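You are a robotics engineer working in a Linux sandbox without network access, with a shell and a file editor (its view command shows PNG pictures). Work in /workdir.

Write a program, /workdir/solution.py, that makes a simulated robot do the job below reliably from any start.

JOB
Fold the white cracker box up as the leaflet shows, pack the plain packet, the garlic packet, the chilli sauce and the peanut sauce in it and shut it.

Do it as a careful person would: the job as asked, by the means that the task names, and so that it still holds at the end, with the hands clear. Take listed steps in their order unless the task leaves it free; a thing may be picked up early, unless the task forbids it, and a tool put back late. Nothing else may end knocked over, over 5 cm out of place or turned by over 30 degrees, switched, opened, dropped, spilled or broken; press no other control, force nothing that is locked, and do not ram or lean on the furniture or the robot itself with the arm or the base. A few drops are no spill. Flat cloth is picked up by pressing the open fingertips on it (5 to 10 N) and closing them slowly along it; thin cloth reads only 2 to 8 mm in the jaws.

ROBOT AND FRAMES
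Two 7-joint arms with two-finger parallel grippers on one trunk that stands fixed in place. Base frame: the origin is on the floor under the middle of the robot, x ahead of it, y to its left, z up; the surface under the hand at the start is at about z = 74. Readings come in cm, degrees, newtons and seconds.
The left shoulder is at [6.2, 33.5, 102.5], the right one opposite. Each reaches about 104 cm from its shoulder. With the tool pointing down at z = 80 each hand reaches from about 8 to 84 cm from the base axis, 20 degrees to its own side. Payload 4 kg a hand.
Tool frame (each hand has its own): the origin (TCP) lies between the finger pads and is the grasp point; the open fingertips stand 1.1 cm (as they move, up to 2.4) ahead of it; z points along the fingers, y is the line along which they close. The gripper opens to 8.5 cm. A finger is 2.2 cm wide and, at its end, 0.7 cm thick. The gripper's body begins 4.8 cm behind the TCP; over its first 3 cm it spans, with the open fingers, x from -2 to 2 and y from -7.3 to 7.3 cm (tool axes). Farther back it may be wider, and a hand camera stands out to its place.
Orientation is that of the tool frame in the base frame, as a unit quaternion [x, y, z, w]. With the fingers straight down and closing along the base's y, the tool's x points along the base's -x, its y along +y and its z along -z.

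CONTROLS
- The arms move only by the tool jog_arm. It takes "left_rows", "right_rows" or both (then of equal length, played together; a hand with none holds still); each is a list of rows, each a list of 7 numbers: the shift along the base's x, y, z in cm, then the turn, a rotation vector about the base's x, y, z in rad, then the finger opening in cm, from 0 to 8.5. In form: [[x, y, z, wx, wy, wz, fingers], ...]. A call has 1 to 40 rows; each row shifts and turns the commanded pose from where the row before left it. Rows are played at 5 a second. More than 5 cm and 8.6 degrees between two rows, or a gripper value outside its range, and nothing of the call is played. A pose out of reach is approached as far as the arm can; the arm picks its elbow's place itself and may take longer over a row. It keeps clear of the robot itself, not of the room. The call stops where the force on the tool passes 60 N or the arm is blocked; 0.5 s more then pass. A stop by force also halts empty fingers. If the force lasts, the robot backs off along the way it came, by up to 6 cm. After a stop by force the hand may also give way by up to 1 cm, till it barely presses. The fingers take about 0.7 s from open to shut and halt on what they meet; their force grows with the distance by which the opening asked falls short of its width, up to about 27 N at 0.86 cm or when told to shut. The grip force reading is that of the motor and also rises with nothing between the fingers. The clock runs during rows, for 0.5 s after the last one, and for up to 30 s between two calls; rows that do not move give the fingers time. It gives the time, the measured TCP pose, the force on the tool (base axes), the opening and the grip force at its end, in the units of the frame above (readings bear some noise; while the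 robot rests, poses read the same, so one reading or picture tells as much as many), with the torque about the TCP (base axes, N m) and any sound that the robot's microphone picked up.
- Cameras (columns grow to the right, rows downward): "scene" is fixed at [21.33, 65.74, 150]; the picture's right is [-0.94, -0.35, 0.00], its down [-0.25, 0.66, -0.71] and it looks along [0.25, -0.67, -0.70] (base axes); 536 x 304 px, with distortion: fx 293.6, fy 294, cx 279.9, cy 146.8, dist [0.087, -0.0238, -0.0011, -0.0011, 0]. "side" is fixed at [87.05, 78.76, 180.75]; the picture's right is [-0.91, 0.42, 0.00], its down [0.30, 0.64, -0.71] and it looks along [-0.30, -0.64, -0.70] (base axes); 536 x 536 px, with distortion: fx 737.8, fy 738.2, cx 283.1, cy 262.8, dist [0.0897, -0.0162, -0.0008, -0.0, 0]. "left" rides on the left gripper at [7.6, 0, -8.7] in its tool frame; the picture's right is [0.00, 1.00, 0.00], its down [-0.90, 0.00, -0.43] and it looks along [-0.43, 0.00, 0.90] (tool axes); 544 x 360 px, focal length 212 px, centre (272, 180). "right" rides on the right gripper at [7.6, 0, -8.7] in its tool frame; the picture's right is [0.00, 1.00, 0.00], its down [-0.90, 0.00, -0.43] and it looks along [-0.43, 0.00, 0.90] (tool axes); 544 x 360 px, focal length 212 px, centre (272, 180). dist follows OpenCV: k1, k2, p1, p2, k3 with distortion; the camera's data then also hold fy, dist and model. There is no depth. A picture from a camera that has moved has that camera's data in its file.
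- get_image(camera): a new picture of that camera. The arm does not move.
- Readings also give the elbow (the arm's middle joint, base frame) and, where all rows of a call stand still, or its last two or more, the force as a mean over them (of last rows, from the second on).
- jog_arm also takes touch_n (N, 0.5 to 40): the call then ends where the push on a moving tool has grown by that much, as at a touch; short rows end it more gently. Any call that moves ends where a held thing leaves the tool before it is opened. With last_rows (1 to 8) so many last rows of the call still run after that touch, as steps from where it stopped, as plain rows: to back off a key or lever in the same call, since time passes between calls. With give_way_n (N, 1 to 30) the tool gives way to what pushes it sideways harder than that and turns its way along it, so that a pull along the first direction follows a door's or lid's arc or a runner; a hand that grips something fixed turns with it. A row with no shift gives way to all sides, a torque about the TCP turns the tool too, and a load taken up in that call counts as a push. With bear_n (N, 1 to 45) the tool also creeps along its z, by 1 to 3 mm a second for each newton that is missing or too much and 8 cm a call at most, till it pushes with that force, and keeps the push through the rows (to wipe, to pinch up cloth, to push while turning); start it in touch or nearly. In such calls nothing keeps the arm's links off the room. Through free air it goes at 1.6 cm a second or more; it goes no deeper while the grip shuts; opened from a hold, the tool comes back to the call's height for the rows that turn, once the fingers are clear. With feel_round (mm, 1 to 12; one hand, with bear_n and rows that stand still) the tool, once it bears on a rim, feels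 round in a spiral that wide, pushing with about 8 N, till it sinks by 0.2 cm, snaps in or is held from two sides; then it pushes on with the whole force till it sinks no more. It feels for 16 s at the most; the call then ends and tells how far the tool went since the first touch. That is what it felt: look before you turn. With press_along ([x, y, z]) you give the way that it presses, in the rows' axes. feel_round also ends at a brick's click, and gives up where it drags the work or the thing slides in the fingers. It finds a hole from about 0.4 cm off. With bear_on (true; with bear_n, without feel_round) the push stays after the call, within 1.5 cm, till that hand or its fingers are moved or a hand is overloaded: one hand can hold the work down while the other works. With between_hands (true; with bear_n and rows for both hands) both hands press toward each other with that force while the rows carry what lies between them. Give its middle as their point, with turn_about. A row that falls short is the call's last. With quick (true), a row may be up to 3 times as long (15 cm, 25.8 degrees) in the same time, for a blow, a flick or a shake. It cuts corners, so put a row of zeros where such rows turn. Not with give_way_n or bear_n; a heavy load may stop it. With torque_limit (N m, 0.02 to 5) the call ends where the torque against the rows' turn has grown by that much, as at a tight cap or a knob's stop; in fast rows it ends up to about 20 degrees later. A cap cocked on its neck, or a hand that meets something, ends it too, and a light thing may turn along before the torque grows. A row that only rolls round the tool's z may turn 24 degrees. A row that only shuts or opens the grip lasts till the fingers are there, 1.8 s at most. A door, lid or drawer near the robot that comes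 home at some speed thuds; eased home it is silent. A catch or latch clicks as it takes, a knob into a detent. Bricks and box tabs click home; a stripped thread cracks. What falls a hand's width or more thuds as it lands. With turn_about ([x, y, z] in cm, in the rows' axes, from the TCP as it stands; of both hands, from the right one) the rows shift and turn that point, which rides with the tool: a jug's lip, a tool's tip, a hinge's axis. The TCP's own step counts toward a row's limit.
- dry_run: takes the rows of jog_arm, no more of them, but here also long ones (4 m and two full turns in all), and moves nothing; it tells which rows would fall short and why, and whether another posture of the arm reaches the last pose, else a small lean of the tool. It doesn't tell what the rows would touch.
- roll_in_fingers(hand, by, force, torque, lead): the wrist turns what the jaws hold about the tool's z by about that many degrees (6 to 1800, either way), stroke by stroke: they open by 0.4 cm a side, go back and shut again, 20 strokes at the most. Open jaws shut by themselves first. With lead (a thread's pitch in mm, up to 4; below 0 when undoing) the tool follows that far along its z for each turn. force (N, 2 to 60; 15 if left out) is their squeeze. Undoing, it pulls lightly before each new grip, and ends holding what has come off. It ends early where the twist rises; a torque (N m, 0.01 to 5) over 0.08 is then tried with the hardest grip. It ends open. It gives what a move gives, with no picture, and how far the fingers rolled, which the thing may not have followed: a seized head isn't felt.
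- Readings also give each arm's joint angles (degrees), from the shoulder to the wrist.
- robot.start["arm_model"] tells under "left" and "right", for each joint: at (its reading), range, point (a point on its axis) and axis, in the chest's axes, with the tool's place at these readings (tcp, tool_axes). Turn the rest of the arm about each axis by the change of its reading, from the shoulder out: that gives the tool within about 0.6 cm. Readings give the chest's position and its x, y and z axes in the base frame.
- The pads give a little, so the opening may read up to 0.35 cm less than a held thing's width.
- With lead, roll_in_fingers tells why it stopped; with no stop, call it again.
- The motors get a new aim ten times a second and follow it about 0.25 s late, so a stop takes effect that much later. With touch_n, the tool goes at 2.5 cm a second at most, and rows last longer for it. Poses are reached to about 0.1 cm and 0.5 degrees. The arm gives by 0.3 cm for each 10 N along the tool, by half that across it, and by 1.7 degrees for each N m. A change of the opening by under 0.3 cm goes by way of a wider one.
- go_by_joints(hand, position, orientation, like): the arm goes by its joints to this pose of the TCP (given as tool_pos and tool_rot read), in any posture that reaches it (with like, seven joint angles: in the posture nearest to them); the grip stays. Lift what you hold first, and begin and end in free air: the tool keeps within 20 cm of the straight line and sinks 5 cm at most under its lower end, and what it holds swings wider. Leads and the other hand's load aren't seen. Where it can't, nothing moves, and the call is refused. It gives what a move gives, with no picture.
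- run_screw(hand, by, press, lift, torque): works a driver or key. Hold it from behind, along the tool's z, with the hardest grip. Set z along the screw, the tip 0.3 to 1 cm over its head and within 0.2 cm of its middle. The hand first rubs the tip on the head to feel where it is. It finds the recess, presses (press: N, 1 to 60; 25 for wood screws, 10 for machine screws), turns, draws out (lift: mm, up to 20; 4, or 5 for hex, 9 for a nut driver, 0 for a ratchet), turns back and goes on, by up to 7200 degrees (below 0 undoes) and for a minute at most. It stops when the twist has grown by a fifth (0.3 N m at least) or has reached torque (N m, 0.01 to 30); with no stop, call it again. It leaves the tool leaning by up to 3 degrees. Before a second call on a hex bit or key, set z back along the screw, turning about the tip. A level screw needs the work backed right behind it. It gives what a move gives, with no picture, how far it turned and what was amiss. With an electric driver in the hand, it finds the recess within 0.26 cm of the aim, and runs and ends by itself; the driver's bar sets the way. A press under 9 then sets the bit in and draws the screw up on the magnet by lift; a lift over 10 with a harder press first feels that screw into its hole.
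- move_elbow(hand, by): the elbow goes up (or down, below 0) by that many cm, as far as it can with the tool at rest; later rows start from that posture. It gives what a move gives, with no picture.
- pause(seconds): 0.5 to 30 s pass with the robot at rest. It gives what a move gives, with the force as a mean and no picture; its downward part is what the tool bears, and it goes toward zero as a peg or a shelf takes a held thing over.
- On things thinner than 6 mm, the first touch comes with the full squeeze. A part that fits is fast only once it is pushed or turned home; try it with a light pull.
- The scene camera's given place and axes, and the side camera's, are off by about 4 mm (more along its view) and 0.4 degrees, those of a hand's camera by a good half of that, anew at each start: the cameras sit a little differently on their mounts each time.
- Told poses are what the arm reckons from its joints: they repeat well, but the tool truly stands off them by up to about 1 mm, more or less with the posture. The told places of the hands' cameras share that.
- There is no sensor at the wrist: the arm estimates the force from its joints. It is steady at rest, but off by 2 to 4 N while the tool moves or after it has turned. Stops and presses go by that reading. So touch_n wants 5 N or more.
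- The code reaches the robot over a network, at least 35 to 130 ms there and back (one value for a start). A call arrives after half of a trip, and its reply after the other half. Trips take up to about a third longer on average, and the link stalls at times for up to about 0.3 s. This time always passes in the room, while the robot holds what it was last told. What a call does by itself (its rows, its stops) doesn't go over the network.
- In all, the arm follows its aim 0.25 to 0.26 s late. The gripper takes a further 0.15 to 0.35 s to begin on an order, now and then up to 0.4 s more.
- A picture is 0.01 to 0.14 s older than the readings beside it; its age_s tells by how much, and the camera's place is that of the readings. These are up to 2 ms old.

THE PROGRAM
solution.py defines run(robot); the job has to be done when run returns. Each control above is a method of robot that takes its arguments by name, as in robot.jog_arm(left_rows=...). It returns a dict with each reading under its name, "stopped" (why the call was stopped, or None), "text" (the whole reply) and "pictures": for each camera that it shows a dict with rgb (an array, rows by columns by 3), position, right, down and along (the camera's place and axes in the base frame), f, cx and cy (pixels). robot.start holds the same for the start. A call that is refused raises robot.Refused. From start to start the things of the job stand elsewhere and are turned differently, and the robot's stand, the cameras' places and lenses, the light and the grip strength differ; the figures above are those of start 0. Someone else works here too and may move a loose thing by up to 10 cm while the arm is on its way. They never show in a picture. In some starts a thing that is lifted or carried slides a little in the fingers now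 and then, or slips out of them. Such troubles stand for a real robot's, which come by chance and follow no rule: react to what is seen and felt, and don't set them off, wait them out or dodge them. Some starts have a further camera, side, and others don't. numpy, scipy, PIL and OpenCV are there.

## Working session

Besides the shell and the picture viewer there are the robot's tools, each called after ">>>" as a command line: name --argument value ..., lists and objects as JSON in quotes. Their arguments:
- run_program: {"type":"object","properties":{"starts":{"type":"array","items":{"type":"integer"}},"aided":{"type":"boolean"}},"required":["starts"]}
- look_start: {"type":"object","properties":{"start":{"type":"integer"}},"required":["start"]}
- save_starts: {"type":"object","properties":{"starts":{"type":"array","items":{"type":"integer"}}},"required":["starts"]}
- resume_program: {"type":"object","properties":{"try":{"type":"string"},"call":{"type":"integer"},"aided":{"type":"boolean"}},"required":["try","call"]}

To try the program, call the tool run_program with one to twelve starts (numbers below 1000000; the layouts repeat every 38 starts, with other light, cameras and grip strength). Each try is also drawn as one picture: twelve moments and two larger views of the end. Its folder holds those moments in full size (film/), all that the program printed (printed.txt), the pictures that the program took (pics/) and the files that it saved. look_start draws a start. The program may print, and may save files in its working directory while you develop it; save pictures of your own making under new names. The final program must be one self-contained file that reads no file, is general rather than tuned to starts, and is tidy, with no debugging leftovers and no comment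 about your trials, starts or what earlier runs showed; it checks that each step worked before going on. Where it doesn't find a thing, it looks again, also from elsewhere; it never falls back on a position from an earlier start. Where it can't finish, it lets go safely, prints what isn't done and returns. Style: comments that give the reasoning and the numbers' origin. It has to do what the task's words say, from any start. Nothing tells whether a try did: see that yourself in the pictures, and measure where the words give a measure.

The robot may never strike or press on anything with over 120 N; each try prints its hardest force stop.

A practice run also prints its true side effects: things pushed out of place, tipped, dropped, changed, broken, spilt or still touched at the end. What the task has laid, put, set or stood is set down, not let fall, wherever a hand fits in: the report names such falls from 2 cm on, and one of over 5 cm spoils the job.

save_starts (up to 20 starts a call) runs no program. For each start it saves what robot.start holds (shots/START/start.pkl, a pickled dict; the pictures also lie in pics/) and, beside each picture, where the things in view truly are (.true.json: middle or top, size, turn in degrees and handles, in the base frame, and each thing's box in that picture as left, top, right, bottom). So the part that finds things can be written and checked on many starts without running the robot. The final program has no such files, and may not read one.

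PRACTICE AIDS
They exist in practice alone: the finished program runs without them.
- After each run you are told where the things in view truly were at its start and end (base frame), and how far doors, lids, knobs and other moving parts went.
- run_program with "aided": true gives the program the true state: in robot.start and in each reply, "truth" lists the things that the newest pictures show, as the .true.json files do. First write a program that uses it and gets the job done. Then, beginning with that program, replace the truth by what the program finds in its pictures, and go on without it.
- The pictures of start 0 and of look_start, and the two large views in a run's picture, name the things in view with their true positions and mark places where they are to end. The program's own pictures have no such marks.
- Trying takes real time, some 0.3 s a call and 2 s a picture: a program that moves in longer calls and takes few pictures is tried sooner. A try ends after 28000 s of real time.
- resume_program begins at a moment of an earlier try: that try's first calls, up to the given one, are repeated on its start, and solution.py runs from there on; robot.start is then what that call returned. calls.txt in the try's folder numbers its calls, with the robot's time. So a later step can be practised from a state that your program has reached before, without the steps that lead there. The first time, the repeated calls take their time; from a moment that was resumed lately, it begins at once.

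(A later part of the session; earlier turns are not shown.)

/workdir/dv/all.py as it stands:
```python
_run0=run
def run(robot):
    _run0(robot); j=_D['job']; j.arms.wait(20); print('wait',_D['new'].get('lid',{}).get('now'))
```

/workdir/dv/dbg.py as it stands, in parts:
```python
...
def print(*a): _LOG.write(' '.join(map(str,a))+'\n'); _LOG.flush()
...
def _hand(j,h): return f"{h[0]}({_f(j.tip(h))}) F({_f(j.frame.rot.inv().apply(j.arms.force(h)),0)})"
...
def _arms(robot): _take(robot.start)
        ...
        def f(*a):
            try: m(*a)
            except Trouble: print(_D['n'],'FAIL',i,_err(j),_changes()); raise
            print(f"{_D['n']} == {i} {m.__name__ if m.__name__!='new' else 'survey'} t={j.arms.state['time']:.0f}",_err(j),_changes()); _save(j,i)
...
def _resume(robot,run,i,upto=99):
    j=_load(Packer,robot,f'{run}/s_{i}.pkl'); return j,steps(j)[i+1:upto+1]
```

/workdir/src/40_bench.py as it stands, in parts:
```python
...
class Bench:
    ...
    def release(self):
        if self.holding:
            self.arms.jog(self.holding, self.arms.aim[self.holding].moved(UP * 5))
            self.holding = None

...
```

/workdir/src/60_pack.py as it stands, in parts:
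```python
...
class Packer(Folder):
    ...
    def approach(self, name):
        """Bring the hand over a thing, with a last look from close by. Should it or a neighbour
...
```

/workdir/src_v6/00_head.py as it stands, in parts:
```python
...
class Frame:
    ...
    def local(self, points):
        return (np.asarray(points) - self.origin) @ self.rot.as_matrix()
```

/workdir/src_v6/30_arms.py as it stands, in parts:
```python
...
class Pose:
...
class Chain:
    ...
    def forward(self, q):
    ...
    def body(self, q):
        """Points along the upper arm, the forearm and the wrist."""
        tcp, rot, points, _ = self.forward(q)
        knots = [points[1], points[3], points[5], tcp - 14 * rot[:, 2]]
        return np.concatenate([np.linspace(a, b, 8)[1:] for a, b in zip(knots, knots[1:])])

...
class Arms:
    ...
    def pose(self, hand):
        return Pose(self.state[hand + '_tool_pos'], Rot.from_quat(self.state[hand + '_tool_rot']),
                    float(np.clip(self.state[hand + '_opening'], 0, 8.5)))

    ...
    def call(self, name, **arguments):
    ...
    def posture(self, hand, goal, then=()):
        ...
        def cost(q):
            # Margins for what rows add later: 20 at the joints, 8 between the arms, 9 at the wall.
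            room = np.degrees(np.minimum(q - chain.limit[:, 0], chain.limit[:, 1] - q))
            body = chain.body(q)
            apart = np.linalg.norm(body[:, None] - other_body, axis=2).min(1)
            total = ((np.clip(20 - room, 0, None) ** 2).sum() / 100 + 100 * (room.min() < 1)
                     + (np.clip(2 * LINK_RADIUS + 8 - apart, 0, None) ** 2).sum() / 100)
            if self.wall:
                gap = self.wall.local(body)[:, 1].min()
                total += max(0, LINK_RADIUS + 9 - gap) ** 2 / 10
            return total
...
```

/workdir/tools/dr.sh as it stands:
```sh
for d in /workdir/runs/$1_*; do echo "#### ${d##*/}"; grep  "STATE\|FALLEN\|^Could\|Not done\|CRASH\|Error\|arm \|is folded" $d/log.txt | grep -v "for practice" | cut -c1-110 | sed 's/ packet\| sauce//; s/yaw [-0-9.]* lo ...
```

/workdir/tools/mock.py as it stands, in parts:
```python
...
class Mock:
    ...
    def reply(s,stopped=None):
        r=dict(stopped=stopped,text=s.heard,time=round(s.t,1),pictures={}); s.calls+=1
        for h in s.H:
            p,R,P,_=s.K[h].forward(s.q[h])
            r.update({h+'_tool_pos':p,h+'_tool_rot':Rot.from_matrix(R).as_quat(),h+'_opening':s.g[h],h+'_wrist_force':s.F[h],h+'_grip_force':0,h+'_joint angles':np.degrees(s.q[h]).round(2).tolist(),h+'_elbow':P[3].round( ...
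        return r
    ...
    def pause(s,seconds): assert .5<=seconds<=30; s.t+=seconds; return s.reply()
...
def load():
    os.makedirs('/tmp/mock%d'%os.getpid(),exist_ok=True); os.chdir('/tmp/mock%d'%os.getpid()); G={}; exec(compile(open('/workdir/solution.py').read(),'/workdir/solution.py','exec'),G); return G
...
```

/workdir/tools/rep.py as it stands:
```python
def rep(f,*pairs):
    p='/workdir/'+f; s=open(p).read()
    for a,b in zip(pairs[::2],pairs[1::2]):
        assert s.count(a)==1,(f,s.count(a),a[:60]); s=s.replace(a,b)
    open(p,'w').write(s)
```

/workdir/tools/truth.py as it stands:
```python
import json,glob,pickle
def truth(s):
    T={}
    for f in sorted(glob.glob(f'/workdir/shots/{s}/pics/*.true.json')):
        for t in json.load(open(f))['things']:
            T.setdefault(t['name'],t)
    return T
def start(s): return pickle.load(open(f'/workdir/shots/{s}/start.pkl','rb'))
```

>>> run_program --starts '[2544,2462]' --aided true

```text
start 2544: the program ran to its end; ended at 717 s after 368 calls; force stops 0; side effects: none; picture: runs/106_start2544/film.png
truly, at the start (base frame, cm): white cracker box middle [57.2, -1.6, 74.1], turned -16.0 degrees; plain packet middle [53.0, -47.1, 75.7], turned 46.0 degrees; white cracker box inside top [57.3, -1.5, 74.3], turned -16.0 degrees; garlic packet middle [53.7, -33.3, 75.7], turned 75.0 degrees; chilli sauce middle [44.8, -25.3, 75.7], turned -165.0 degrees; peanut sauce middle [62.5, -31.6, 75.7], turned -6.0 degrees; white cracker box left side middle [45.6, 1.7, 74.1], turned to 0.0 degrees (shut 90.0, open 0.0); white cracker box left front ear middle [42.7, -8.7, 74.1], turned to -0.0 degrees (shut 90.0, open 0.0); white cracker box left back ear middle [48.5,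 11.8, 74.1], turned to 0.0 degrees (shut 90.0, open 0.0); white cracker box front wall middle [54.3, -11.8, 74.1], turned to -0.0 degrees (shut 90.0, open 0.0); white cracker box wall top middle [53.6, -14.4, 74.1], turned to -0.0 degrees (shut 90.0, open 0.0); white cracker box back wall middle [60.1, 8.6, 74.1], turned to -0.0 degrees (shut 90.0, open 0.0); white cracker box inner wall middle [52.9, -17.0, 74.1], turned to 0.0 degrees (shut 90.0, open 0.0); white cracker box left lid wing middle [52.3, 21.5, 74.1], turned to 0.0 degrees (shut 90.0, open 0.0); slotted post middle [43.5, 34.2, 82.0], turned -90.0 degrees; white cracker box lid middle [62.8, 18.2, 74.1], turned to 0.0 degrees (shut 90.0, open 0.0)
truly, at the end (base frame, cm): white cracker box middle [46.2, -10.0, 74.1], turned 1.0 degrees; plain packet middle [53.9, -21.8, 76.5], turned 4.0 degrees; white cracker box inside top [46.2, -9.8, 74.3], turned 1.0 degrees; garlic packet middle [53.6, -33.3, 75.7], turned 74.0 degrees; chilli sauce middle [44.8, -25.3, 75.7], turned -165.0 degrees; peanut sauce middle [62.5, -31.6, 75.7], turned -6.0 degrees; white cracker box lid flap middle [45.6, 15.7, 84.5], turned to 84.6 degrees (shut 90.0, open 0.0); white cracker box wall top middle [46.4, -17.8, 78.9], turned to 91.8 degrees (shut 90.0, open 0.0); white cracker box right front ear middle [53.1, -17.7, 76.6], turned to 89.6 degrees (shut 90.0, open 0.0); white cracker box front wall middle [46.4, -18.2, 76.6], turned to 89.4 degrees (shut 90.0, open 0.0); white cracker box inner wall middle [46.4, -17.4, 76.6], turned to 87.3 degrees (shut 90.0, open 0.0); white cracker box left lid wing middle [36.9, 8.8, 81.3], turned to 99.0 degrees (shut 90.0, open 0.0); white cracker box right side middle [55.9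, -9.8, 76.6], turned to 90.0 degrees (shut 90.0, open 0.0); white cracker box left front ear middle [39.7, -18.0, 76.6], turned to 89.6 degrees (shut 90.0, open 0.0); white cracker box lid middle [45.8, 9.4, 79.5], turned to -1.8 degrees (shut 90.0, open 0.0); slotted post middle [40.8, 34.5, 82.0], turned -100.0 degrees
truly, parts that move: white cracker box left side turns from 90 (shut) to 0 (open) degrees: 0 at the start, 0 to 161.1 on the way, 90 at the end; white cracker box left front ear turns from 90 (shut) to 0 (open) degrees: -0 at the start, -78.9 to 144.4 on the way, 89.6 at the end; white cracker box left back ear turns from 90 (shut) to 0 (open) degrees: 0 at the start, -78.9 to 155.1 on the way, 89.7 at the end; white cracker box front wall turns from 90 (shut) to 0 (open) degrees: -0 at the start, -0 to 90.7 on the way, 89.4 at the end; white cracker box wall top turns from 90 (shut) to 0 (open) degrees: -0 at the start, -0 to 98.2 on the way, 91.8 at the end; white cracker box back wall turns from 90 (shut) to 0 (open) degrees: -0 at the start, -0.7 to 24.4 on the way, 24.4 at the end; white cracker box inner wall turns from 90 (shut) to 0 (open) degrees: 0 at the start, 0 to 108.8 on the way, 87.3 at the end; white cracker box left lid wing turns from 90 (shut) to 0 (open) degrees: 0 at the start, 0 to 172 on the way, 99 at the end

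start 2462: the program ran to its end; ended at 805 s after 392 calls; force stops 0; side effects: none; picture: runs/106_start2462/film.png
truly, at the start (base frame, cm): white cracker box middle [45.7, -0.4, 74.1], turned 3.0 degrees; plain packet middle [33.5, -27.4, 75.7], turned 96.0 degrees; white cracker box inside top [45.7, -0.2, 74.3], turned 3.0 degrees; garlic packet middle [52.8, -41.5, 75.7], turned -48.0 degrees; chilli sauce middle [62.3, -30.4, 75.7], turned 153.0 degrees; peanut sauce middle [46.5, -30.2, 75.7], turned -31.0 degrees; white cracker box left side middle [33.7, -1.0, 74.1], turned to 0.0 degrees (shut 90.0, open 0.0); white cracker box left back ear middle [33.1, 9.5, 74.1], turned to 0.0 degrees (shut 90.0, open 0.0); white cracker box back wall middle [45.1, 10.2, 74.1], turned to -0.0 degrees (shut 90.0, open 0.0); white cracker box left front ear middle [34.3, -11.8, 74.1], turned to -0.0 degrees (shut 90.0, open 0.0); white cracker box front wall middle [46.3, -10.9, 74.1], turned to -0.0 degrees (shut 90.0, open 0.0); white cracker box left lid wing middle [33.5, 19.9, 74.1], turned to 0.0 degrees (shut 90.0, open 0.0); white cracker box inner wall middle [46.6, -16.4, 74.1], turned to 0.0 degrees (shut 90.0, open 0.0); white cracker box lid middle [44.6, 20.2, 74.1], turned to 0.0 degrees (shut 90.0, open 0.0); white cracker box wall top middle [46.5, -13.7, 74.1], turned to -0.0 degrees (shut 90.0, open 0.0); white cracker box right side middle [57.8, 0.3, 74.1], turned to 0.0 degrees (shut 90.0, open 0.0)
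truly, at the end (base frame, cm): white cracker box middle [44.5, -9.6, 74.1], turned 0.0 degrees; plain packet middle [40.6, -27.8, 76.5], turned 77.0 degrees; white cracker box inside top [44.5, -9.5, 74.3], turned 0.0 degrees; garlic packet middle [52.8, -41.5, 75.7], turned -48.0 degrees; chilli sauce middle [62.3, -30.4, 75.7], turned 153.0 degrees; peanut sauce middle [48.9, -32.4, 75.7], turned -35.0 degrees; white cracker box lid flap middle [44.4, 16.9, 83.1], turned to 83.9 degrees (shut 90.0, open 0.0); white cracker box wall top middle [44.5, -17.5, 78.9], turned to 92.3 degrees (shut 90.0, open 0.0); white cracker box left front ear middle [37.8, -17.5, 76.5], turned to 89.6 degrees (shut 90.0, open 0.0); white cracker box front wall middle [44.5, -17.8, 76.6], turned to 89.4 degrees (shut 90.0, open 0.0); white cracker box inner wall middle [44.5, -17.1, 76.6], turned to 86.9 degrees (shut 90.0, open 0.0); white cracker box left lid wing middle [35.5, 9.8, 80.4], turned to 98.6 degrees (shut 90.0, open 0.0); white cracker box lid middle [44.4, 10.2, 78.5], turned to -2.0 degrees (shut 90.0, open 0.0); white cracker box right front ear middle [51.2, -17.5, 76.5], turned to 89.6 degrees (shut 90.0, open 0.0); white cracker box right lid wing middle [53.3, 9.9, 80.4], turned to 100.7 degrees (shut 90.0, open 0.0); white cracker box left side middle [34.8, -9.7, 76.6], turned to 90.1 degrees (shut 90.0, open 0.0)
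truly, parts that move: white cracker box left side turns from 90 (shut) to 0 (open) degrees: 0 at the start, 0 to 161.4 on the way, 90.1 at the end; white cracker box left back ear turns from 90 (shut) to 0 (open) degrees: 0 at the start, -78.9 to 157.1 on the way, 90.5 at the end; white cracker box back wall turns from 90 (shut) to 0 (open) degrees: -0 at the start, -0.2 to 21.8 on the way, 21.8 at the end; white cracker box left front ear turns from 90 (shut) to 0 (open) degrees: -0 at the start, -78.9 to 145.2 on the way, 89.6 at the end; white cracker box front wall turns from 90 (shut) to 0 (open) degrees: -0 at the start, -0 to 90.7 on the way, 89.4 at the end; white cracker box left lid wing turns from 90 (shut) to 0 (open) degrees: 0 at the start, 0 to 172 on the way, 98.6 at the end; white cracker box inner wall turns from 90 (shut) to 0 (open) degrees: 0 at the start, 0 to 108.4 on the way, 86.9 at the end; white cracker box lid turns from 90 (shut) to 0 (open) degrees: 0 at the start, -2 to 1.3 on the way, -2 at the end
```

```bash
cd /workdir; bash tools/dr.sh 106
```

```text
#### 106_start2462
  TEXT 106 the right upper arm leant on something, up to 61 N
  TEXT 106 stopped in row 2 (right hand): the arm was blocked (upper arm on something outside); the commanded 
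Could not fold the near front ear in: a move of the right hand ended early: stopped in row 2 (right hand): the
  TEXT 107 the right upper arm leant on something, up to 57 N
  TEXT 107 stopped in row 2 (right hand): the arm was blocked (upper arm on something outside); the commanded 
  TEXT 108 the right upper arm leant on something, up to 21 N
  TEXT 108 stopped in row 2 (right hand): the arm was blocked (upper arm on something outside); the commanded 
Could not fold the near front ear in: a move of the right hand ended early: stopped in row 2 (right hand): the
  TEXT 109 the right upper arm leant on something, up to 83 N
  TEXT 109 stopped in row 2 (right hand): the arm was blocked (upper arm on something outside); the commanded 
  TEXT 112 the right upper arm leant on something, up to 82 N
  TEXT 112 stopped in row 3 (right hand): the arm was blocked (upper arm on something outside); the commanded 
Could not fold the near front ear in: a move of the right hand ended early: stopped in row 3 (right hand): the
  TEXT 113 the right upper arm leant on something, up to 60 N
  TEXT 113 stopped in row 3 (right hand): the arm was blocked (upper arm on something outside); the commanded 
  TEXT 114 the right upper arm leant on something, up to 45 N
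  TEXT 114 stopped in row 2 (right hand): the arm was blocked; the commanded pose is now the measured one 1,-0
Could not fold the near front ear in: a move of the right hand ended early: stopped in row 2 (right hand): the
  TEXT 115 the right upper arm leant on something, up to 6 N
  STATE plain tilt 31  -9.0,-13.4,4.0
  FALLEN plain (4.0, 30) head 286 c 0.95 err -0.0,-0.3 true 31 104.0 z 4.0
  FALLEN plain (1.85, 0.0) head 75 c 0.61 err -0.5,-0.4 true 90 77.0 z 2.5
  STATE plain tilt 90  -3.9,-18.1,2.5
Could not pack the plain: the plain packet is not between the fingers.
Could not pack the plain: the plain packet is not between the fingers.
Could not pack the plain: the plain packet is not between the fingers.
Could not pack the plain: the plain packet is not between the fingers.
Not done: pack the plain; pack the garlic packet; pack the chilli sauce; pack the peanut sauce; check t
#### 106_start2544
  STATE plain tilt 90  7.8,-11.9,2.5
  FALLEN plain (1.85, 0.0) head 0 c 0.59 err -0.4,0.3 true 90 4.0 z 2.5
  STATE plain tilt 90  7.9,-11.8,2.5
Could not pack the plain: a finger met something beside the plain packet.
Could not pack the plain: a finger met something beside the plain packet.
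Could not pack the plain: a finger met something beside the plain packet.
Could not pack the plain: a finger met something beside the plain packet.
Not done: pack the plain; pack the garlic packet; pack the chilli sauce; pack the peanut sauce; check t
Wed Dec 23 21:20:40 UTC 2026
```

```bash
cd /workdir; awk '/== 7 /{exit} 1' runs/106_start2462/log.txt | grep -v "^  TEXT 1\(0[7-9]\|1\)" | cut -c1-150 | sed -n '1,6p;22,60p'; sed -n 100,108p runs/106_start2462/calls.txt | cut -c1-260; echo; grep "survey\|best_place" runs/10[23]_start2462/log.txt | cut -c1-150; grep -l "leant on" runs/*/log.txt runs/*/printed.txt 2>/dev/null
```

```text
DROPS {'peanut': -16.6, 'plain ': -13.0, 'chilli': -13.3}
22 survey t=44 45.6,-0.4,3.3 e(-0.1,0.0,0.3) table 20.1,-49.3,0.3 goods 4 
22 == 0 survey t=44 e(-0.1,0.0,0.3) 
27 look r e(-0.1,-0.1,0.0) 130/138  
31 pin r(-0.1,-2.0,0.7) F(5,-5,43) 
32 look l e(-0.1,0.1,0.0) 147/179  
85 look r e(-0.2,-0.1,0.0) 120/155  
90 pin r(-0.1,-3.0,0.7) F(-1,-3,44) 
91 look l e(-0.2,-0.0,0.1) 133/174  
98 look l e(-0.2,0.0,0.0) 150/198  LS=86 LBE=91
  ear~ 95.0
98 == 4 fold_ear t=193 e(-0.2,0.0,0.0) 
105 look l e(-0.2,0.0,0.1) 147/190  RS=86 RBE=88
  ear~ 92.0
105 == 5 fold_ear t=214 e(-0.2,0.0,0.1) 
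105 == 6 place_for_front t=214 e(-0.2,0.0,0.1) 
  TEXT 106 the right upper arm leant on something, up to 61 N
  TEXT 106 stopped in row 2 (right hand): the arm was blocked (upper arm on something outside); the commanded pose is now 1,0,0 -2,-2,2
106 FAIL 7 e(-0.1,0.3,0.4) 
Could not fold the near front ear in: a move of the right hand ended early: stopped in row 2 (right hand): the arm was blocked (upper arm on something
108 FAIL 7 e(-0.1,0.3,0.4) 
Could not fold the near front ear in: a move of the right hand ended early: stopped in row 2 (right hand): the arm was blocked (upper arm on something
112 FAIL 7 e(-0.1,0.3,0.4) 
Could not fold the near front ear in: a move of the right hand ended early: stopped in row 3 (right hand): the arm was blocked (upper arm on something
114 FAIL 7 e(-0.1,0.3,0.4) 
Could not fold the near front ear in: a move of the right hand ended early: stopped in row 2 (right hand): the arm was blocked; the commanded pose is 
119 look l e(-0.1,0.1,0.3) 130/154  
123 pin l(0.1,3.0,0.7) F(3,0,37) 
124 look r e(-0.0,-0.1,0.1) 88/112  
131 look r e(-0.1,-0.0,0.3) 76/92  LFE=84
  ear~ 81.5
100 203.8 s jog_arm
101 209.0 s pause
102 210.9 s jog_arm
103 212.5 s jog_arm
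104 213.5 s jog_arm
105 213.6 s get_image
106 216.2 s jog_arm
107 218.1 s jog_arm
108 219.0 s jog_arm

runs/102_start2462/log.txt:20 survey t=42 45.6,-0.4,3.4 e(-0.1,-0.0,0.4) table 20.1,-49.3,0.4 goods 4 
runs/102_start2462/log.txt:20 == 0 survey t=42 e(-0.1,-0.0,0.4) 
runs/102_start2462/log.txt:42 best_place 46,-0,3 -> 43,-1,-8 
runs/102_start2462/log.txt:163 best_place 43,-2,-7 -> 46,-9,0 
runs/103_start2462/log.txt:20 survey t=42 45.6,-0.4,3.3 e(-0.1,-0.0,0.3) table 20.1,-49.3,0.3 goods 4 
runs/103_start2462/log.txt:20 == 0 survey t=42 e(-0.1,-0.0,0.3) 
runs/103_start2462/log.txt:42 best_place 46,-0,3 -> 43,-1,-8 
runs/103_start2462/log.txt:165 best_place 42,-2,-7 -> 45,-9,0 
runs/065_start18/log.txt
runs/100_start1391/log.txt
runs/106_start2462/log.txt
```

View /workdir/runs/106_start2462/film.png

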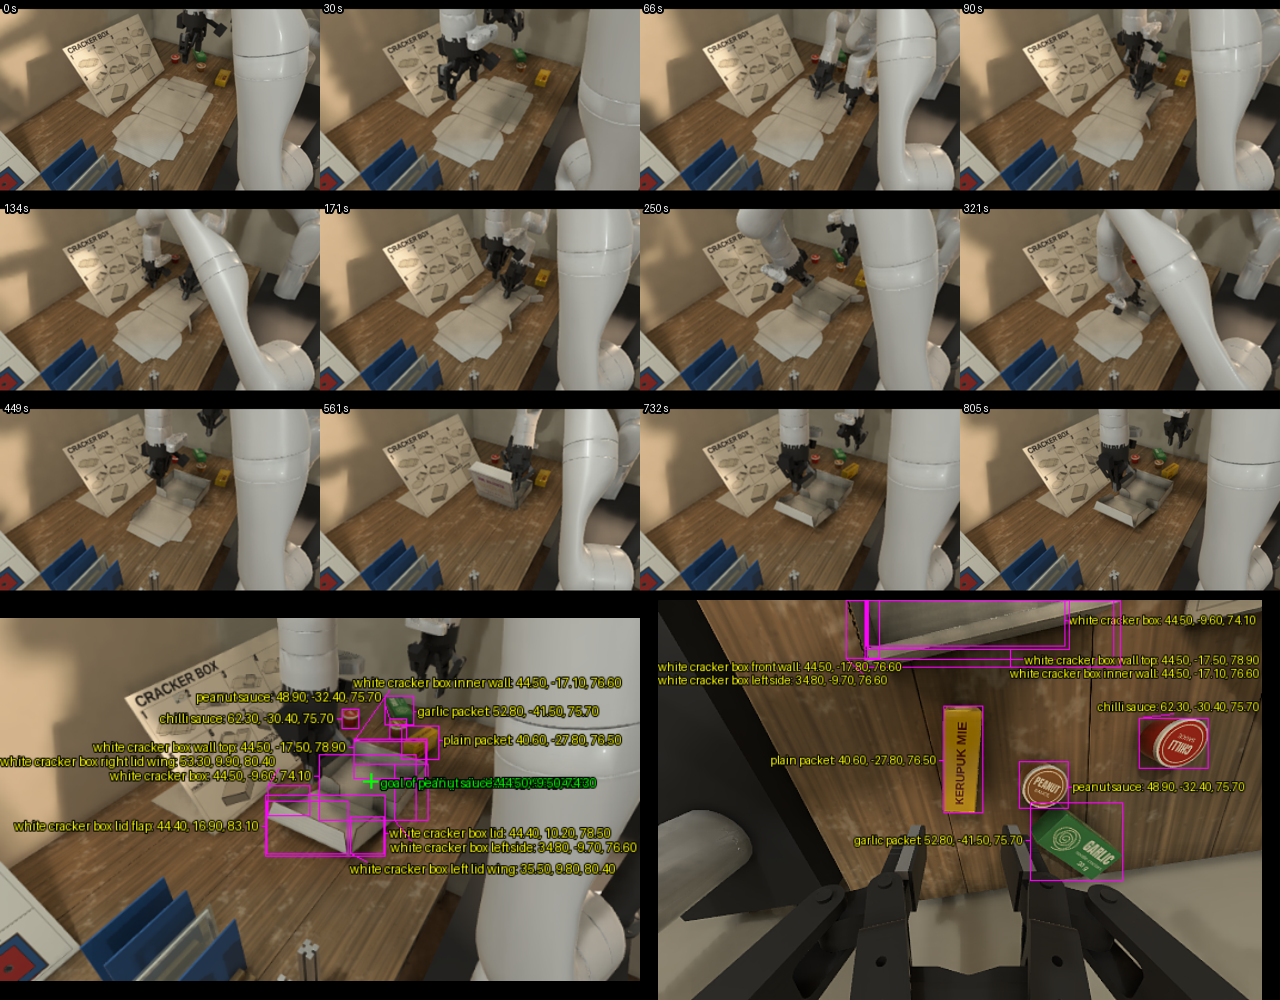

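```bash
cd /workdir; export OMP_NUM_THREADS=1 OPENBLAS_NUM_THREADS=1; cat > tools/elbow.py <<'E'
import sys,glob,os; sys.path.insert(0,'/workdir/tools')
from mock import *
import pickle
G=load()
for run in sys.argv[1:]:
    d='/workdir/runs/'+run; S=pickle.load(open(d+'/s_0.pkl','rb')); st=start(int(d.split('start')[1])%38); st['arm_model']=S['model']
    K=G['Chain'](st,'right'); W=G['Frame'](*S['table']['frame']); print(run,W.pose)
    for v in sorted(glob.glob(d+'/v*.pkl'))[8:24]:
        J=pickle.load(open(v,'rb'))['joints']['right']; q=np.radians(J); p,R,P,_=K.forward(q)
        print(os.path.basename(v)[:4],np.round(J).astype(int),'elbow',P[3].round(0),'wrist',P[5].round(0),'tcp',p.round(0),'gap %.1f'%W.local(K.body(q))[:,1].min())
E
python3 tools/elbow.py 106_start2462 103_start2462; grep "best_place" runs/106_start2462/log.txt; grep -h -B1 -A2 "leant on" runs/065_start18/log.txt runs/100_start1391/log.txt | cut -c1-140 | head -12
```

```text
106_start2462 [ 20.1  -49.3    0.33]
v027 [  8  23   2 107 -38  55 -69] elbow [ 22. -31. 141.] wrist [ 46. -28. 121.] tcp [ 45. -13.  94.] gap 16.2
v032 [  9  46 -14 112 -57  22 -51] elbow [ 36. -29. 132.] wrist [ 45. -20. 103.] tcp [46. -4. 77.] gap 16.5
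v044 [  8  46 -15 112 -58  22 -50] elbow [ 36. -29. 132.] wrist [ 45. -20. 103.] tcp [46. -4. 77.] gap 16.4
v050 [  32   17   12   98   -4   65 -107] elbow [ 17. -27. 143.] wrist [ 43. -17. 129.] tcp [ 43. -17.  98.] gap 16.9
v056 [  32   17   12   98   -4   65 -107] elbow [ 17. -27. 143.] wrist [ 43. -17. 129.] tcp [ 43. -17.  98.] gap 16.9
v060 [  8  14   0 122 -43  44 -74] elbow [ 16. -32. 143.] wrist [ 38. -28. 121.] tcp [ 40. -13.  94.] gap 16.0
v067 [ -1  47 -29 122 -86   8 -29] elbow [ 36. -34. 132.] wrist [ 40. -21. 103.] tcp [42. -5. 77.] gap 15.2
v079 [ -1  47 -28 122 -86   8 -29] elbow [ 36. -34. 132.] wrist [ 40. -21. 103.] tcp [42. -5. 77.] gap 15.3
v085 [  5  14  -1 122 -42  46 -72] elbow [ 16. -33. 143.] wrist [ 38. -30. 121.] tcp [ 40. -15.  94.] gap 15.9
v091 [-11  52 -42 123 -91  -4 -19] elbow [ 38. -40. 129.] wrist [ 40. -22. 103.] tcp [42. -6. 77.] gap 9.1
v098 [-11  52 -42 123 -91  -4 -19] elbow [ 38. -40. 129.] wrist [ 40. -22. 103.] tcp [42. -6. 77.] gap 9.1
v105 [-11  52 -42 123 -91  -4 -19] elbow [ 38. -40. 129.] wrist [ 40. -22. 103.] tcp [42. -6. 77.] gap 9.1
v119 [ 42  17  -1 102   1  61 -50] elbow [ 15. -25. 143.] wrist [ 35.  -6. 127.] tcp [35. -6. 96.] gap 17.1
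v124 [ 42  17  -1 102   1  61 -50] elbow [ 15. -25. 143.] wrist [ 35.  -6. 127.] tcp [35. -6. 96.] gap 17.1
v131 [ 38  18  -6 102   2  60 -52] elbow [ 17. -26. 143.] wrist [ 36.  -6. 127.] tcp [35. -6. 96.] gap 17.1
v138 [ 28  22  -1  94   0  63 -37] elbow [ 20. -26. 141.] wrist [ 45. -12. 127.] tcp [ 45. -12.  96.] gap 17.0
103_start2462 [ 20.09 -49.3    0.32]
v030 [  8  46 -15 112 -57  23 -51] elbow [ 36. -29. 132.] wrist [ 46. -20. 103.] tcp [46. -4. 77.] gap 16.4
v042 [  8  46 -15 112 -57  23 -51] elbow [ 36. -29. 132.] wrist [ 46. -20. 103.] tcp [46. -4. 77.] gap 16.4
v048 [  32   17   11   98   -4   65 -106] elbow [ 17. -27. 143.] wrist [ 43. -17. 129.] tcp [ 43. -16.  98.] gap 16.8
v054 [  32   17   11   98   -4   65 -106] elbow [ 17. -27. 143.] wrist [ 44. -17. 129.] tcp [ 43. -16.  98.] gap 16.8
v058 [  6  14  -1 121 -43  45 -74] elbow [ 16. -32. 143.] wrist [ 38. -29. 121.] tcp [ 40. -13.  94.] gap 16.0
v063 [  0  46 -27 122 -81  10 -34] elbow [ 36. -34. 132.] wrist [ 40. -21. 103.] tcp [42. -5. 77.] gap 15.7
v075 [  1  46 -26 122 -80  10 -35] elbow [ 36. -33. 132.] wrist [ 41. -21. 103.] tcp [42. -5. 77.] gap 15.9
v082 [  8  14   3 122 -43  46 -71] elbow [ 16. -32. 143.] wrist [ 38. -30. 121.] tcp [ 40. -14.  94.] gap 16.0
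v089 [  1  45 -24 124 -93  11 -22] elbow [ 36. -33. 132.] wrist [ 40. -22. 103.] tcp [42. -6. 77.] gap 15.9
v096 [  1  45 -24 124 -92  11 -22] elbow [ 36. -33. 132.] wrist [ 40. -22. 103.] tcp [42. -6. 77.] gap 15.9
v103 [  1  45 -24 124 -92  11 -22] elbow [ 36. -33. 132.] wrist [ 40. -22. 103.] tcp [42. -6. 77.] gap 15.9
v109 [ 31  17  -4 102   1  60 -43] elbow [ 17. -27. 143.] wrist [ 39. -11. 127.] tcp [ 39. -10.  96.] gap 16.8
v114 [ 31  17  -4 102   1  60 -43] elbow [ 17. -27. 143.] wrist [ 39. -11. 127.] tcp [ 39. -10.  96.] gap 16.8
v121 [ 28  18  -7 103   3  60 -44] elbow [ 17. -28. 143.] wrist [ 39. -11. 127.] tcp [ 39. -11.  96.] gap 16.7
v128 [ 26  23  -5  94   2  64 -38] elbow [ 21. -27. 141.] wrist [ 45. -12. 127.] tcp [ 45. -12.  96.] gap 16.9
v135 [ 24  18  -5 102   2  61 -37] elbow [ 18. -28. 143.] wrist [ 41. -14. 127.] tcp [ 41. -14.  96.] gap 16.6
44 best_place 46,-0,3 -> 43,-1,-8 
173 best_place 43,-2,-7 -> 46,-9,0 
149 tip_front e(-0.0,-0.2,-0.3) LFE=90 RFE=90 FW=88 WT=77 IW=9
  TEXT 150 the right upper arm leant on something, up to 15 N
  TEXT 151 the right upper arm leant on something, up to 17 N
153 roll_front e(-0.0,-0.2,-0.3) LS=90 RS=90 WT=97 IW=61
  TEXT 160 heard: click, click
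--
  TEXT 388 right hand out of reach, approached as far as the arm can: row 26 (row 26: joint 4 at its end (1 is at the sho
  TEXT 388 the right upper arm leant on something, up to 48 N
  TEXT 388 hardest press of base, trunk or arm so far: 42 N
  TEXT 388 stopped in row 26 (right hand): the arm was blocked (upper arm on something outside); the commanded pose is no 1,2,0 2,3,-1
Could not stand the chilli sauce up: a move of the right hand ended early: stopped in row 26 (right hand): the arm was blocked (upper arm on
  TEXT 389 the right upper arm leant on something, up to 57 N
```

```bash
cd /workdir; export OMP_NUM_THREADS=1 OPENBLAS_NUM_THREADS=1; cat > tools/elbow2.py <<'E'
import sys,glob,os; sys.path.insert(0,'/workdir/tools')
from mock import *
import pickle
G=load()
for pre in sys.argv[1:]:
  for d in sorted(glob.glob('/workdir/runs/'+pre+'*')):
    if not os.path.exists(d+'/s_0.pkl'): continue
    S=pickle.load(open(d+'/s_0.pkl','rb')); n=int(d.split('start')[1])%38; st=start(n); st['arm_model']=S['model']
    K=G['Chain'](st,'right'); W=G['Frame'](*S['table']['frame']); R=[]
    for v in sorted(glob.glob(d+'/v*.pkl'))[6:]:
        J=pickle.load(open(v,'rb'))['joints']; q=np.radians(J['right']); p,_,P,_=K.forward(q)
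        R.append((int(os.path.basename(v)[1:4]),W.local(P[3])[1],J['right'][5],J['left'][5],p[0]))
    R=np.array(R); a,b,c=R[:,1].argmin(),np.abs(R[:,2]).argmin(),np.abs(R[:,3]).argmin()
    print(d[-13:],'L%d'%n,'wall %.0f'%W.pose[1],'elbow gap %.1f@%d'%(R[a,1],R[a,0]),'q6R %.0f@%d x%.0f'%(R[b,2],R[b,0],R[b,4]),'q6L %.0f@%d'%(R[c,3],R[c,0]))
E
python3 tools/elbow2.py 093 104 105 106; python3 - <<'E'
import sys; sys.path.insert(0,'/workdir/tools')
from truth import start
print(start(0)['arm_model']['right']['range'])
E
```

```text
093_start1331 L1 wall -4 elbow gap 17.7@108 q6R 8@236 x38 q6L 36@358
093_start1391 L23 wall -50 elbow gap 17.3@21 q6R 2@44 x44 q6L 20@148
093_start1432 L26 wall -55 elbow gap 18.7@302 q6R 18@40 x50 q6L 17@160
093_start1471 L27 wall -50 elbow gap 14.4@324 q6R 23@89 x46 q6L 22@129
093_start1549 L29 wall -49 elbow gap 15.6@329 q6R 21@88 x46 q6L 22@115
093_start1588 L30 wall -50 elbow gap 16.3@77 q6R 4@77 x43 q6L 26@149
093_start1627 L31 wall -49 elbow gap 17.0@258 q6R 21@102 x45 q6L 21@147
093_start1666 L32 wall -49 elbow gap 12.5@28 q6R 15@28 x52 q6L 21@111
093_start1705 L33 wall -65 elbow gap 25.8@303 q6R 24@255 x51 q6L 31@152
093_start1783 L35 wall -49 elbow gap 14.4@325 q6R 21@223 x49 q6L 21@148
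104_start2662 L2 wall -49 elbow gap 16.3@65 q6R 25@257 x51 q6L 27@169
104_start2703 L5 wall -49 elbow gap 15.5@349 q6R 16@33 x48 q6L 23@149
104_start2744 L8 wall -49 elbow gap 15.2@330 q6R 22@249 x50 q6L 26@150
104_start2785 L11 wall -50 elbow gap 15.8@304 q6R 8@47 x49 q6L 19@120
104_start2825 L13 wall -54 elbow gap 16.9@328 q6R 17@113 x47 q6L 24@133
104_start2866 L16 wall -50 elbow gap 13.7@288 q6R 29@288 x53 q6L 34@119
104_start2907 L19 wall -49 elbow gap 14.7@30 q6R 13@30 x52 q6L 29@166
104_start2933 L7 wall -49 elbow gap 14.2@299 q6R 21@30 x46 q6L 20@134
104_start2974 L10 wall -54 elbow gap 15.7@284 q6R 27@33 x53 q6L 17@118
104_start3016 L14 wall -49 elbow gap 15.4@303 q6R 25@230 x52 q6L 31@155
104_start3057 L17 wall -50 elbow gap 15.2@284 q6R 26@252 x51 q6L 28@123
104_start3079 L1 wall -3 elbow gap 15.7@118 q6R 9@231 x39 q6L 36@367
105_start2421 L27 wall -49 elbow gap 13.9@284 q6R 19@284 x43 q6L 23@149
105_start2503 L33 wall -49 elbow gap 15.6@263 q6R 25@225 x52 q6L 28@138
105_start2585 L1 wall -3 elbow gap 16.0@185 q6R 12@239 x39 q6L 53@321
105_start2626 L4 wall -55 elbow gap 19.8@288 q6R 17@230 x47 q6L 21@155
106_start2462 L30 wall -49 elbow gap 9.1@91 q6R -4@105 x42 q6L 24@158
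106_start2544 L36 wall -55 elbow gap 16.9@308 q6R 10@116 x45 q6L 30@169
[[-175.0, 175.0], [-126.0, 126.0], [-175.0, 175.0], [2.0, 145.0], [-175.0, 175.0], [-117.0, 117.0], [-175.0, 175.0]]
```

```bash
cd /workdir; export OMP_NUM_THREADS=1 OPENBLAS_NUM_THREADS=1; cat > tools/ikfit.py <<'E'
import sys,glob,os; sys.path.insert(0,'/workdir/tools')
from mock import *
import pickle,re
G=load(); Pose=G['Pose']
def follow(K,q,goal,n=12):
    p,R,_,_=K.forward(q); R=Rot.from_matrix(R); sp=(goal.rot*R.inv()).as_rotvec()
    for t in np.linspace(0,1,n+1)[1:]:
        q=K.approach(q,Pose(p+t*(goal.position-p),Rot.from_rotvec(sp*t)*R))
    return q
for pre in sys.argv[1:]:
  for d in sorted(glob.glob('/workdir/runs/'+pre+'*')):
    S=pickle.load(open(d+'/s_0.pkl','rb')); n=int(d.split('start')[1])%38; st=start(n); st['arm_model']=S['model']
    K=G['Chain'](st,'right'); L=open(d+'/log.txt').read().split('\n')
    for i,l in enumerate(L):
        if ' pin r' in l and ' look r' in L[i-1] and int(l.split()[0])<130:
            a=pickle.load(open(glob.glob(d+'/v%03d_*'%int(L[i-1].split()[0]))[0],'rb'))['joints']['right']; b=pickle.load(open(glob.glob(d+'/v%03d_*'%int(L[i+1].split()[0]))[0],'rb'))['joints']['right']
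            p,R,_,_=K.forward(np.radians(b)); g=Pose(p,Rot.from_matrix(R)); f=lambda q:' '.join('%4.0f'%x for x in np.array(q)[[0,2,4,5]])
            print(d[-4:],f(a),'->',f(b),'| jump',f(np.degrees(K.approach(np.radians(a),g))),'| path',f(np.degrees(follow(K,np.radians(a),g))))
E
python3 tools/ikfit.py 106 103_start2462 104_start27 104_start29 093_start1391
```

```text
2462    8    2  -38   55 ->    9  -14  -57   22 | jump   10  -12  -60   23 | path   10  -12  -60   23
2462    8   -0  -43   44 ->   -1  -29  -86    8 | jump    1  -27  -87    9 | path    2  -25  -88   11
2462    5   -1  -42   46 ->  -11  -42  -91   -4 | jump   -3  -29  -88    7 | path   -1  -27  -90    9
2544    8    2  -40   47 ->    7  -14  -55   18 | jump    8  -12  -58   19 | path    8  -13  -58   19
2544    8    0  -42   45 ->    4  -21  -71   14 | jump    5  -20  -72   15 | path    5  -20  -72   15
2544    6    1  -43   46 ->   -0  -25  -75   10 | jump    2  -22  -78   12 | path    2  -21  -79   13
2462    8    1  -38   55 ->    8  -15  -57   23 | jump   10  -13  -59   24 | path   10  -13  -59   24
2462    6   -1  -43   45 ->    0  -27  -81   10 | jump    1  -25  -82   11 | path    2  -24  -83   12
2462    8    3  -43   46 ->    1  -24  -93   11 | jump    2  -22  -93   13 | path    5  -18  -93   15
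2703    8    0  -40   49 ->    6  -18  -62   16 | jump    7  -17  -64   17 | path    7  -17  -64   17
2703   10    1  -40   50 ->   12  -13  -58   23 | jump   12  -12  -59   24 | path   12  -13  -59   24
2703    9    0  -40   51 ->   10  -15  -60   21 | jump   10  -14  -61   22 | path   10  -14  -61   22
2744   13    1  -33   68 ->   18   -6  -42   40 | jump   18   -6  -43   40 | path   18   -6  -43   40
2744   13    1  -40   51 ->   15  -11  -54   26 | jump   16  -10  -56   27 | path   16  -10  -56   27
2744   12    2  -40   52 ->   14  -12  -55   24 | jump   15  -10  -57   25 | path   15  -10  -57   25
2785   10    1  -43   44 ->    3  -24  -68    8 | jump    4  -22  -73   10 | path    4  -22  -73   10
2785   10    2  -39   55 ->   13  -10  -53   29 | jump   14   -9  -54   29 | path   14   -9  -54   29
2785    9    2  -38   56 ->   11  -12  -54   27 | jump   12  -10  -56   28 | path   12  -10  -56   28
2907    5    0  -42   46 ->   -1  -21  -65   13 | jump   -0  -19  -68   14 | path   -0  -19  -67   14
2907    9    2  -39   54 ->   10  -11  -52   28 | jump   12   -9  -54   29 | path   12  -10  -54   29
2907    7    1  -38   55 ->   10  -10  -53   27 | jump   10  -10  -53   28 | path   10  -10  -53   28
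2907    8    2  -38   55 ->   10  -10  -55   28 | jump   11   -9  -55   28 | path   11   -9  -55   28
2933    4    1  -39   53 ->    2  -15  -62   21 | jump    3  -15  -63   22 | path    3  -14  -63   22
2933   10    2  -40   52 ->   11  -12  -60   24 | jump   12  -12  -60   24 | path   11  -12  -60   24
2933    8    1  -40   52 ->    8  -14  -58   22 | jump   10  -12  -61   24 | path    9  -12  -60   24
2974   -2    1  -39   53 ->   -7  -11  -56   27 | jump   -6  -10  -57   27 | path   -7  -10  -56   27
2974    2   -0  -36   58 ->    6  -11  -51   31 | jump    6  -10  -51   31 | path    6  -10  -51   31
2974    3    3  -37   60 ->    6   -9  -55   30 | jump    6   -8  -55   30 | path    6   -8  -55   30
1391   18    2  -44   44 ->    6  -32  -73    2 | jump    9  -28  -83    6 | path   10  -27  -84    6
1391   11    2  -40   50 ->   11  -14  -59   22 | jump   12  -12  -61   23 | path   12  -12  -61   23
1391    8    0  -39   51 ->    9  -16  -60   20 | jump    9  -15  -62   21 | path    9  -15  -61   21
```

```bash
cd /workdir; sed -n 40,80p tools/kmock.py; sed -n 30,70p tools/mock.py
```

```text
        W['apart']=min(W['apart'],(round(d,1),N))
        nrm=np.array([0,1.]) if n%38!=1 else np.array([-.707,.707])
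        if N>3: W['wall']=min(W['wall'],(round((pts[h][0][:,:2]@nrm-pts[h][1]).min()-W['end'][0],1),N))
        K=m.K[h]
        if N>8: W['lim']=min(W['lim'],(round(np.degrees(np.minimum(m.q[h]-K.limit[:,0],K.limit[:,1]-m.q[h])).min()),f'{N}{h[0]}{np.degrees(m.q[h]).round().astype(int).tolist()}'.replace(' ','')))
    m.watch=watch
    rep=m.reply
    def reply(stopped=None):
        for h in m.H: W['miss']=max(W['miss'],(round(np.linalg.norm(m.K[h].forward(m.q[h])[0]-m.cmd[h][0]),1),G['_D']['n']))
        r=rep(stopped)
        pk_=G['_D']['job'].packer if G['_D']['job'] else 'right'
        if m.grip: r[pk_+'_opening']=max(r[pk_+'_opening'],4.8)
        return r
    m.reply=reply
    G['run'](m); L=open('log.txt').read().split('\n'); open(f'/tmp/kmock{n}.txt','w').write('\n'.join(l for l in L if 'TEXT' not in l))
    bp=' ; '.join(l.split('best_place')[1].strip() for l in L if 'best_place' in l)
    bad=[l for l in L if 'Could not' in l or 'Error' in l]
    return f"{n} t{m.t:.0f} c{m.calls} "+' '.join(f'{k}{v[0]:g}@{v[1]}' for k,v in W.items())+f" | {bp} {bad[:1] or ''}"
if __name__=='__main__':
    ids=list(map(int,sys.argv[1:])) or range(38)
    with Pool(min(len(ids),os.cpu_count()),maxtasksperchild=1) as p: print('\n'.join(p.map(one,ids,1)))
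            for r in rows:
                assert np.linalg.norm(r[:3])<=5 and np.degrees(np.linalg.norm(r[3:6]))<=8.6 and 0<=r[6]<=8.5,r
                p,R=s.cmd[h]; s.cmd[h]=(p+r[:3],Rot.from_rotvec(r[3:6]).as_matrix()@R); s.g[h]=r[6]; s.track(h)
            s.F[h]=np.zeros(3)
            if 'bear_n' in o:
                d=np.array(o['press_along']); s.F[h]=-d*o['bear_n']; p,R=s.cmd[h]; s.cmd[h]=(p+d*0.6,R); s.track(h)
        return s.reply()
    def go_by_joints(s,hand,position,orientation,like):
        q0=s.q[hand]; q1=np.radians(like); s.t+=1+np.degrees(np.abs(q1-q0).max())/35
        for t in np.linspace(0,1,15): s.q[hand]=q0+(q1-q0)*t; s.watch(hand)
        s.cmd[hand]=(np.array(position),Rot.from_quat(orientation).as_matrix()); s.track(hand); return s.reply()
    def pause(s,seconds): assert .5<=seconds<=30; s.t+=seconds; return s.reply()
    def get_image(s,camera):
        c=dict(s.start['pictures'][camera])
        if camera in s.H:
            p,R,_,_=s.K[camera].forward(s.q[camera]); c.update(position=p+R@(7.6,0,-8.7),right=R@(0,1,0),down=R@(-.9033,0,-.429),along=R@(-.429,0,.9033))
        if s.render: c['rgb']=s.render(c)
        return dict(stopped=None,text='',pictures={camera:c})
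def load():
    os.makedirs('/tmp/mock%d'%os.getpid(),exist_ok=True); os.chdir('/tmp/mock%d'%os.getpid()); G={}; exec(compile(open('/workdir/solution.py').read(),'/workdir/solution.py','exec'),G); return G
if __name__=='__main__':
    for n in map(int,sys.argv[1:]):
        G=load(); m=Mock(n,G); G['run'](m); print(n,m.t,m.calls); print(open('log.txt').read())
```

```bash
cd /workdir; export OMP_NUM_THREADS=1 OPENBLAS_NUM_THREADS=1; python3 - <<'E'
import sys; sys.path.insert(0,'tools')
from rep import rep
rep('tools/kmock.py',"""        K=m.K[h]
""","""        K=m.K[h]
        if N>12:
            W['q6'+h[0]]=min(W.get('q6'+h[0],(99,0)),(round(np.degrees(m.q[h][5])),N))
            if h=='right': W['elb']=min(W.get('elb',(99,0)),(round(K.forward(m.q[h])[2][3][:2]@nrm-W['end'][0],1),N))
""","""        return r
    m.reply=reply
""","""        if m.seat: f_=G['_D']['job'].fore; r[f_+'_opening']=max(r[f_+'_opening'],1.1)
        return r
    m.reply=reply; m.seat=0; sf=G['Folder'].seat_front
    def seat(j,x): m.seat=1; sf(j,x); m.seat=0
    G['Folder'].seat_front=seat
""","""f" | {bp} {bad[:1] or ''}\"""","""f" {bad[:1] or ''}\"""")
rep('tools/mock.py',"    def pause(s,seconds):","    def move_elbow(s,hand,by): print('MOVE_ELBOW',s.n,s.calls); return s.reply()\n    def pause(s,seconds):")
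E
./build all.py; time timeout 570 python3 tools/kmock.py 30 23 36 11 19 32 5 1
```

```text
30 t587 c274 apart2.7@33 wall3.8@134 lim10@251r[27,29,5,135,21,20,-127] miss0@327 end-49.5@0 q6r5@134 elb9.8@134 q6l14@192 
23 t570 c271 apart0.8@50 wall5.6@136 lim0@12r[74,21,74,97,-20,78,-175] miss0@324 end-49.5@0 q6r16@136 elb11.6@136 q6l17@80 
36 t576 c273 apart2.7@32 wall5.7@252 lim6@11r[77,26,84,97,-26,81,-169] miss0@326 end-54.5@0 q6r20@102 elb16.3@136 q6l19@192 
11 t571 c271 apart2.7@33 wall5@266 lim0@11r[74,20,74,97,-20,78,-175] miss0@324 end-49.5@0 q6r18@135 elb11.1@135 q6l18@191 
19 t579 c273 apart2.7@32 wall8.2@264 lim16@9l[-1,34,-24,62,13,86,159] miss0@326 end-54.5@0 q6r20@270 elb16.9@264 q6l22@192 
32 t585 c272 apart2.7@31 wall4@264 lim0@300r[23,64,7,17,-14,117,-24] miss0@325 end-49.5@0 q6r18@133 elb11.1@133 q6l19@77 
5 t583 c274 apart2.7@33 wall4@296 lim14@170l[8,53,-10,71,9,57,161] miss0@327 end-49.5@0 q6r18@135 elb11.1@135 q6l17@191 
1 t675 c297 apart2.7@60 wall5.1@321 lim4@326l[-28,28,-32,141,-25,-16,-139] miss0@353 end-49.5@0 q6r15@175 elb17.1@68 q6l-27@324 
real	1m4.849s
user	2m0.218s
sys	0m1.066s
```

```bash
cd /workdir; export OMP_NUM_THREADS=1 OPENBLAS_NUM_THREADS=1; python3 - <<'E'
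import sys; sys.path.insert(0,'tools')
from rep import rep
rep('src/30_arms.py',"""            if self.wall:
                gap =""","""            # With the wrist nearly straight, a small move of the hand swings the elbow about.
            total += max(0, 28 - np.degrees(q[5])) ** 2 / 40
            if self.wall:
                gap =""")
E
./build all.py; time timeout 570 python3 tools/kmock.py 30 23 36 11 19 32 5 1; grep -n "" /tmp/kmock30.txt | sed -n 28,48p | cut -c1-100
```

```text
30 t592 c277 apart2.7@33 wall2.2@268 lim10@255r[9,33,-18,135,50,26,24] miss0@330 end-49.5@0 q6r16@138 elb12.3@271 q6l24@32 
23 t584 c277 apart0.8@51 wall9.8@297 lim0@12r[74,21,74,97,-20,78,-175] miss0@330 end-49.5@0 q6r23@140 elb17@232 q6l27@32 
36 t584 c275 apart2.7@32 wall5.7@254 lim6@11r[77,26,84,97,-26,81,-169] miss0@328 end-54.5@0 q6r25@24 elb16.3@139 q6l25@195 
11 t585 c278 apart2.7@33 wall5@273 lim0@11r[74,20,74,97,-20,78,-175] miss0@331 end-49.5@0 q6r21@139 elb13.6@139 q6l25@102 
19 t577 c272 apart2.7@32 wall9@278 lim16@9l[-1,34,-24,62,13,86,159] miss0@325 end-54.5@0 q6r24@101 elb17.3@135 q6l22@191 
32 t594 c277 apart2.7@31 wall4@269 lim0@305r[23,64,7,17,-14,117,-24] miss0@330 end-49.5@0 q6r19@54 elb13.6@136 q6l25@99 
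5 t595 c279 apart2.7@33 wall7.6@138 lim14@174l[8,53,-10,71,9,57,161] miss0@332 end-49.5@0 q6r20@56 elb13.6@138 q6l25@101 
1 t666 c292 apart2.7@60 wall2.6@310 lim5@321l[-44,38,-56,140,124,28,-105] miss0@348 end-49.5@0 q6r17@173 elb16.7@92 q6l7@322 
28:111 look r  0/0  
29:111 == 7 fold_ear t=186  
30:118 look r  0/0  
31:118 == 8 fold_ear t=200  
32:122 look r  0/0  
33:130 lift_front  
34:135 look r  0/0 FW~38 
35:135 == 9 raise_front t=231  
36:138 tip_front  
37:142 roll_front  
38:149 seat_front  
39:150 == 10 lock_front t=258  
40:150 best_place 43,0,-8 -> 46,-7,0 
41:156 look r  0/0  
42:162 look r  0/0  
43:162 == 11 place_for_lid t=274  
44:167 look r  0/0  
45:169 look l  0/0  
46:174 lift_edge  
47:178 fold_over  
48:181 look l  0/0 RW~100 
real	1m20.937s
user	2m23.472s
sys	0m0.996s
```

```bash
cd /workdir; cat > dv/e8.py <<'E'
def run(robot):
    _arms(robot); j,st=_resume(robot,'106_start2462',6,7); a=j.arms
    def s(t): print(t,_hand(j,'right'),'elbow',a.state['right_elbow'],'q',np.round(a.state['right_joint angles']),'t',a.state['time'])
    s('start')
    for by in (3,3,3):
        r=a.call('move_elbow',hand='right',by=by); print('  reply',r['stopped'],[l for l in r['text'].split('\n') if 'elbow' in l and not l.startswith(('left_','right_'))]); s(by)
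    j.release(); s('released'); print(a.aim['right'].position,a.pose('right').position)
    r=a.call('move_elbow',hand='right',by=5); s('again')
E
./build e8.py
```

```text
(no output)
```

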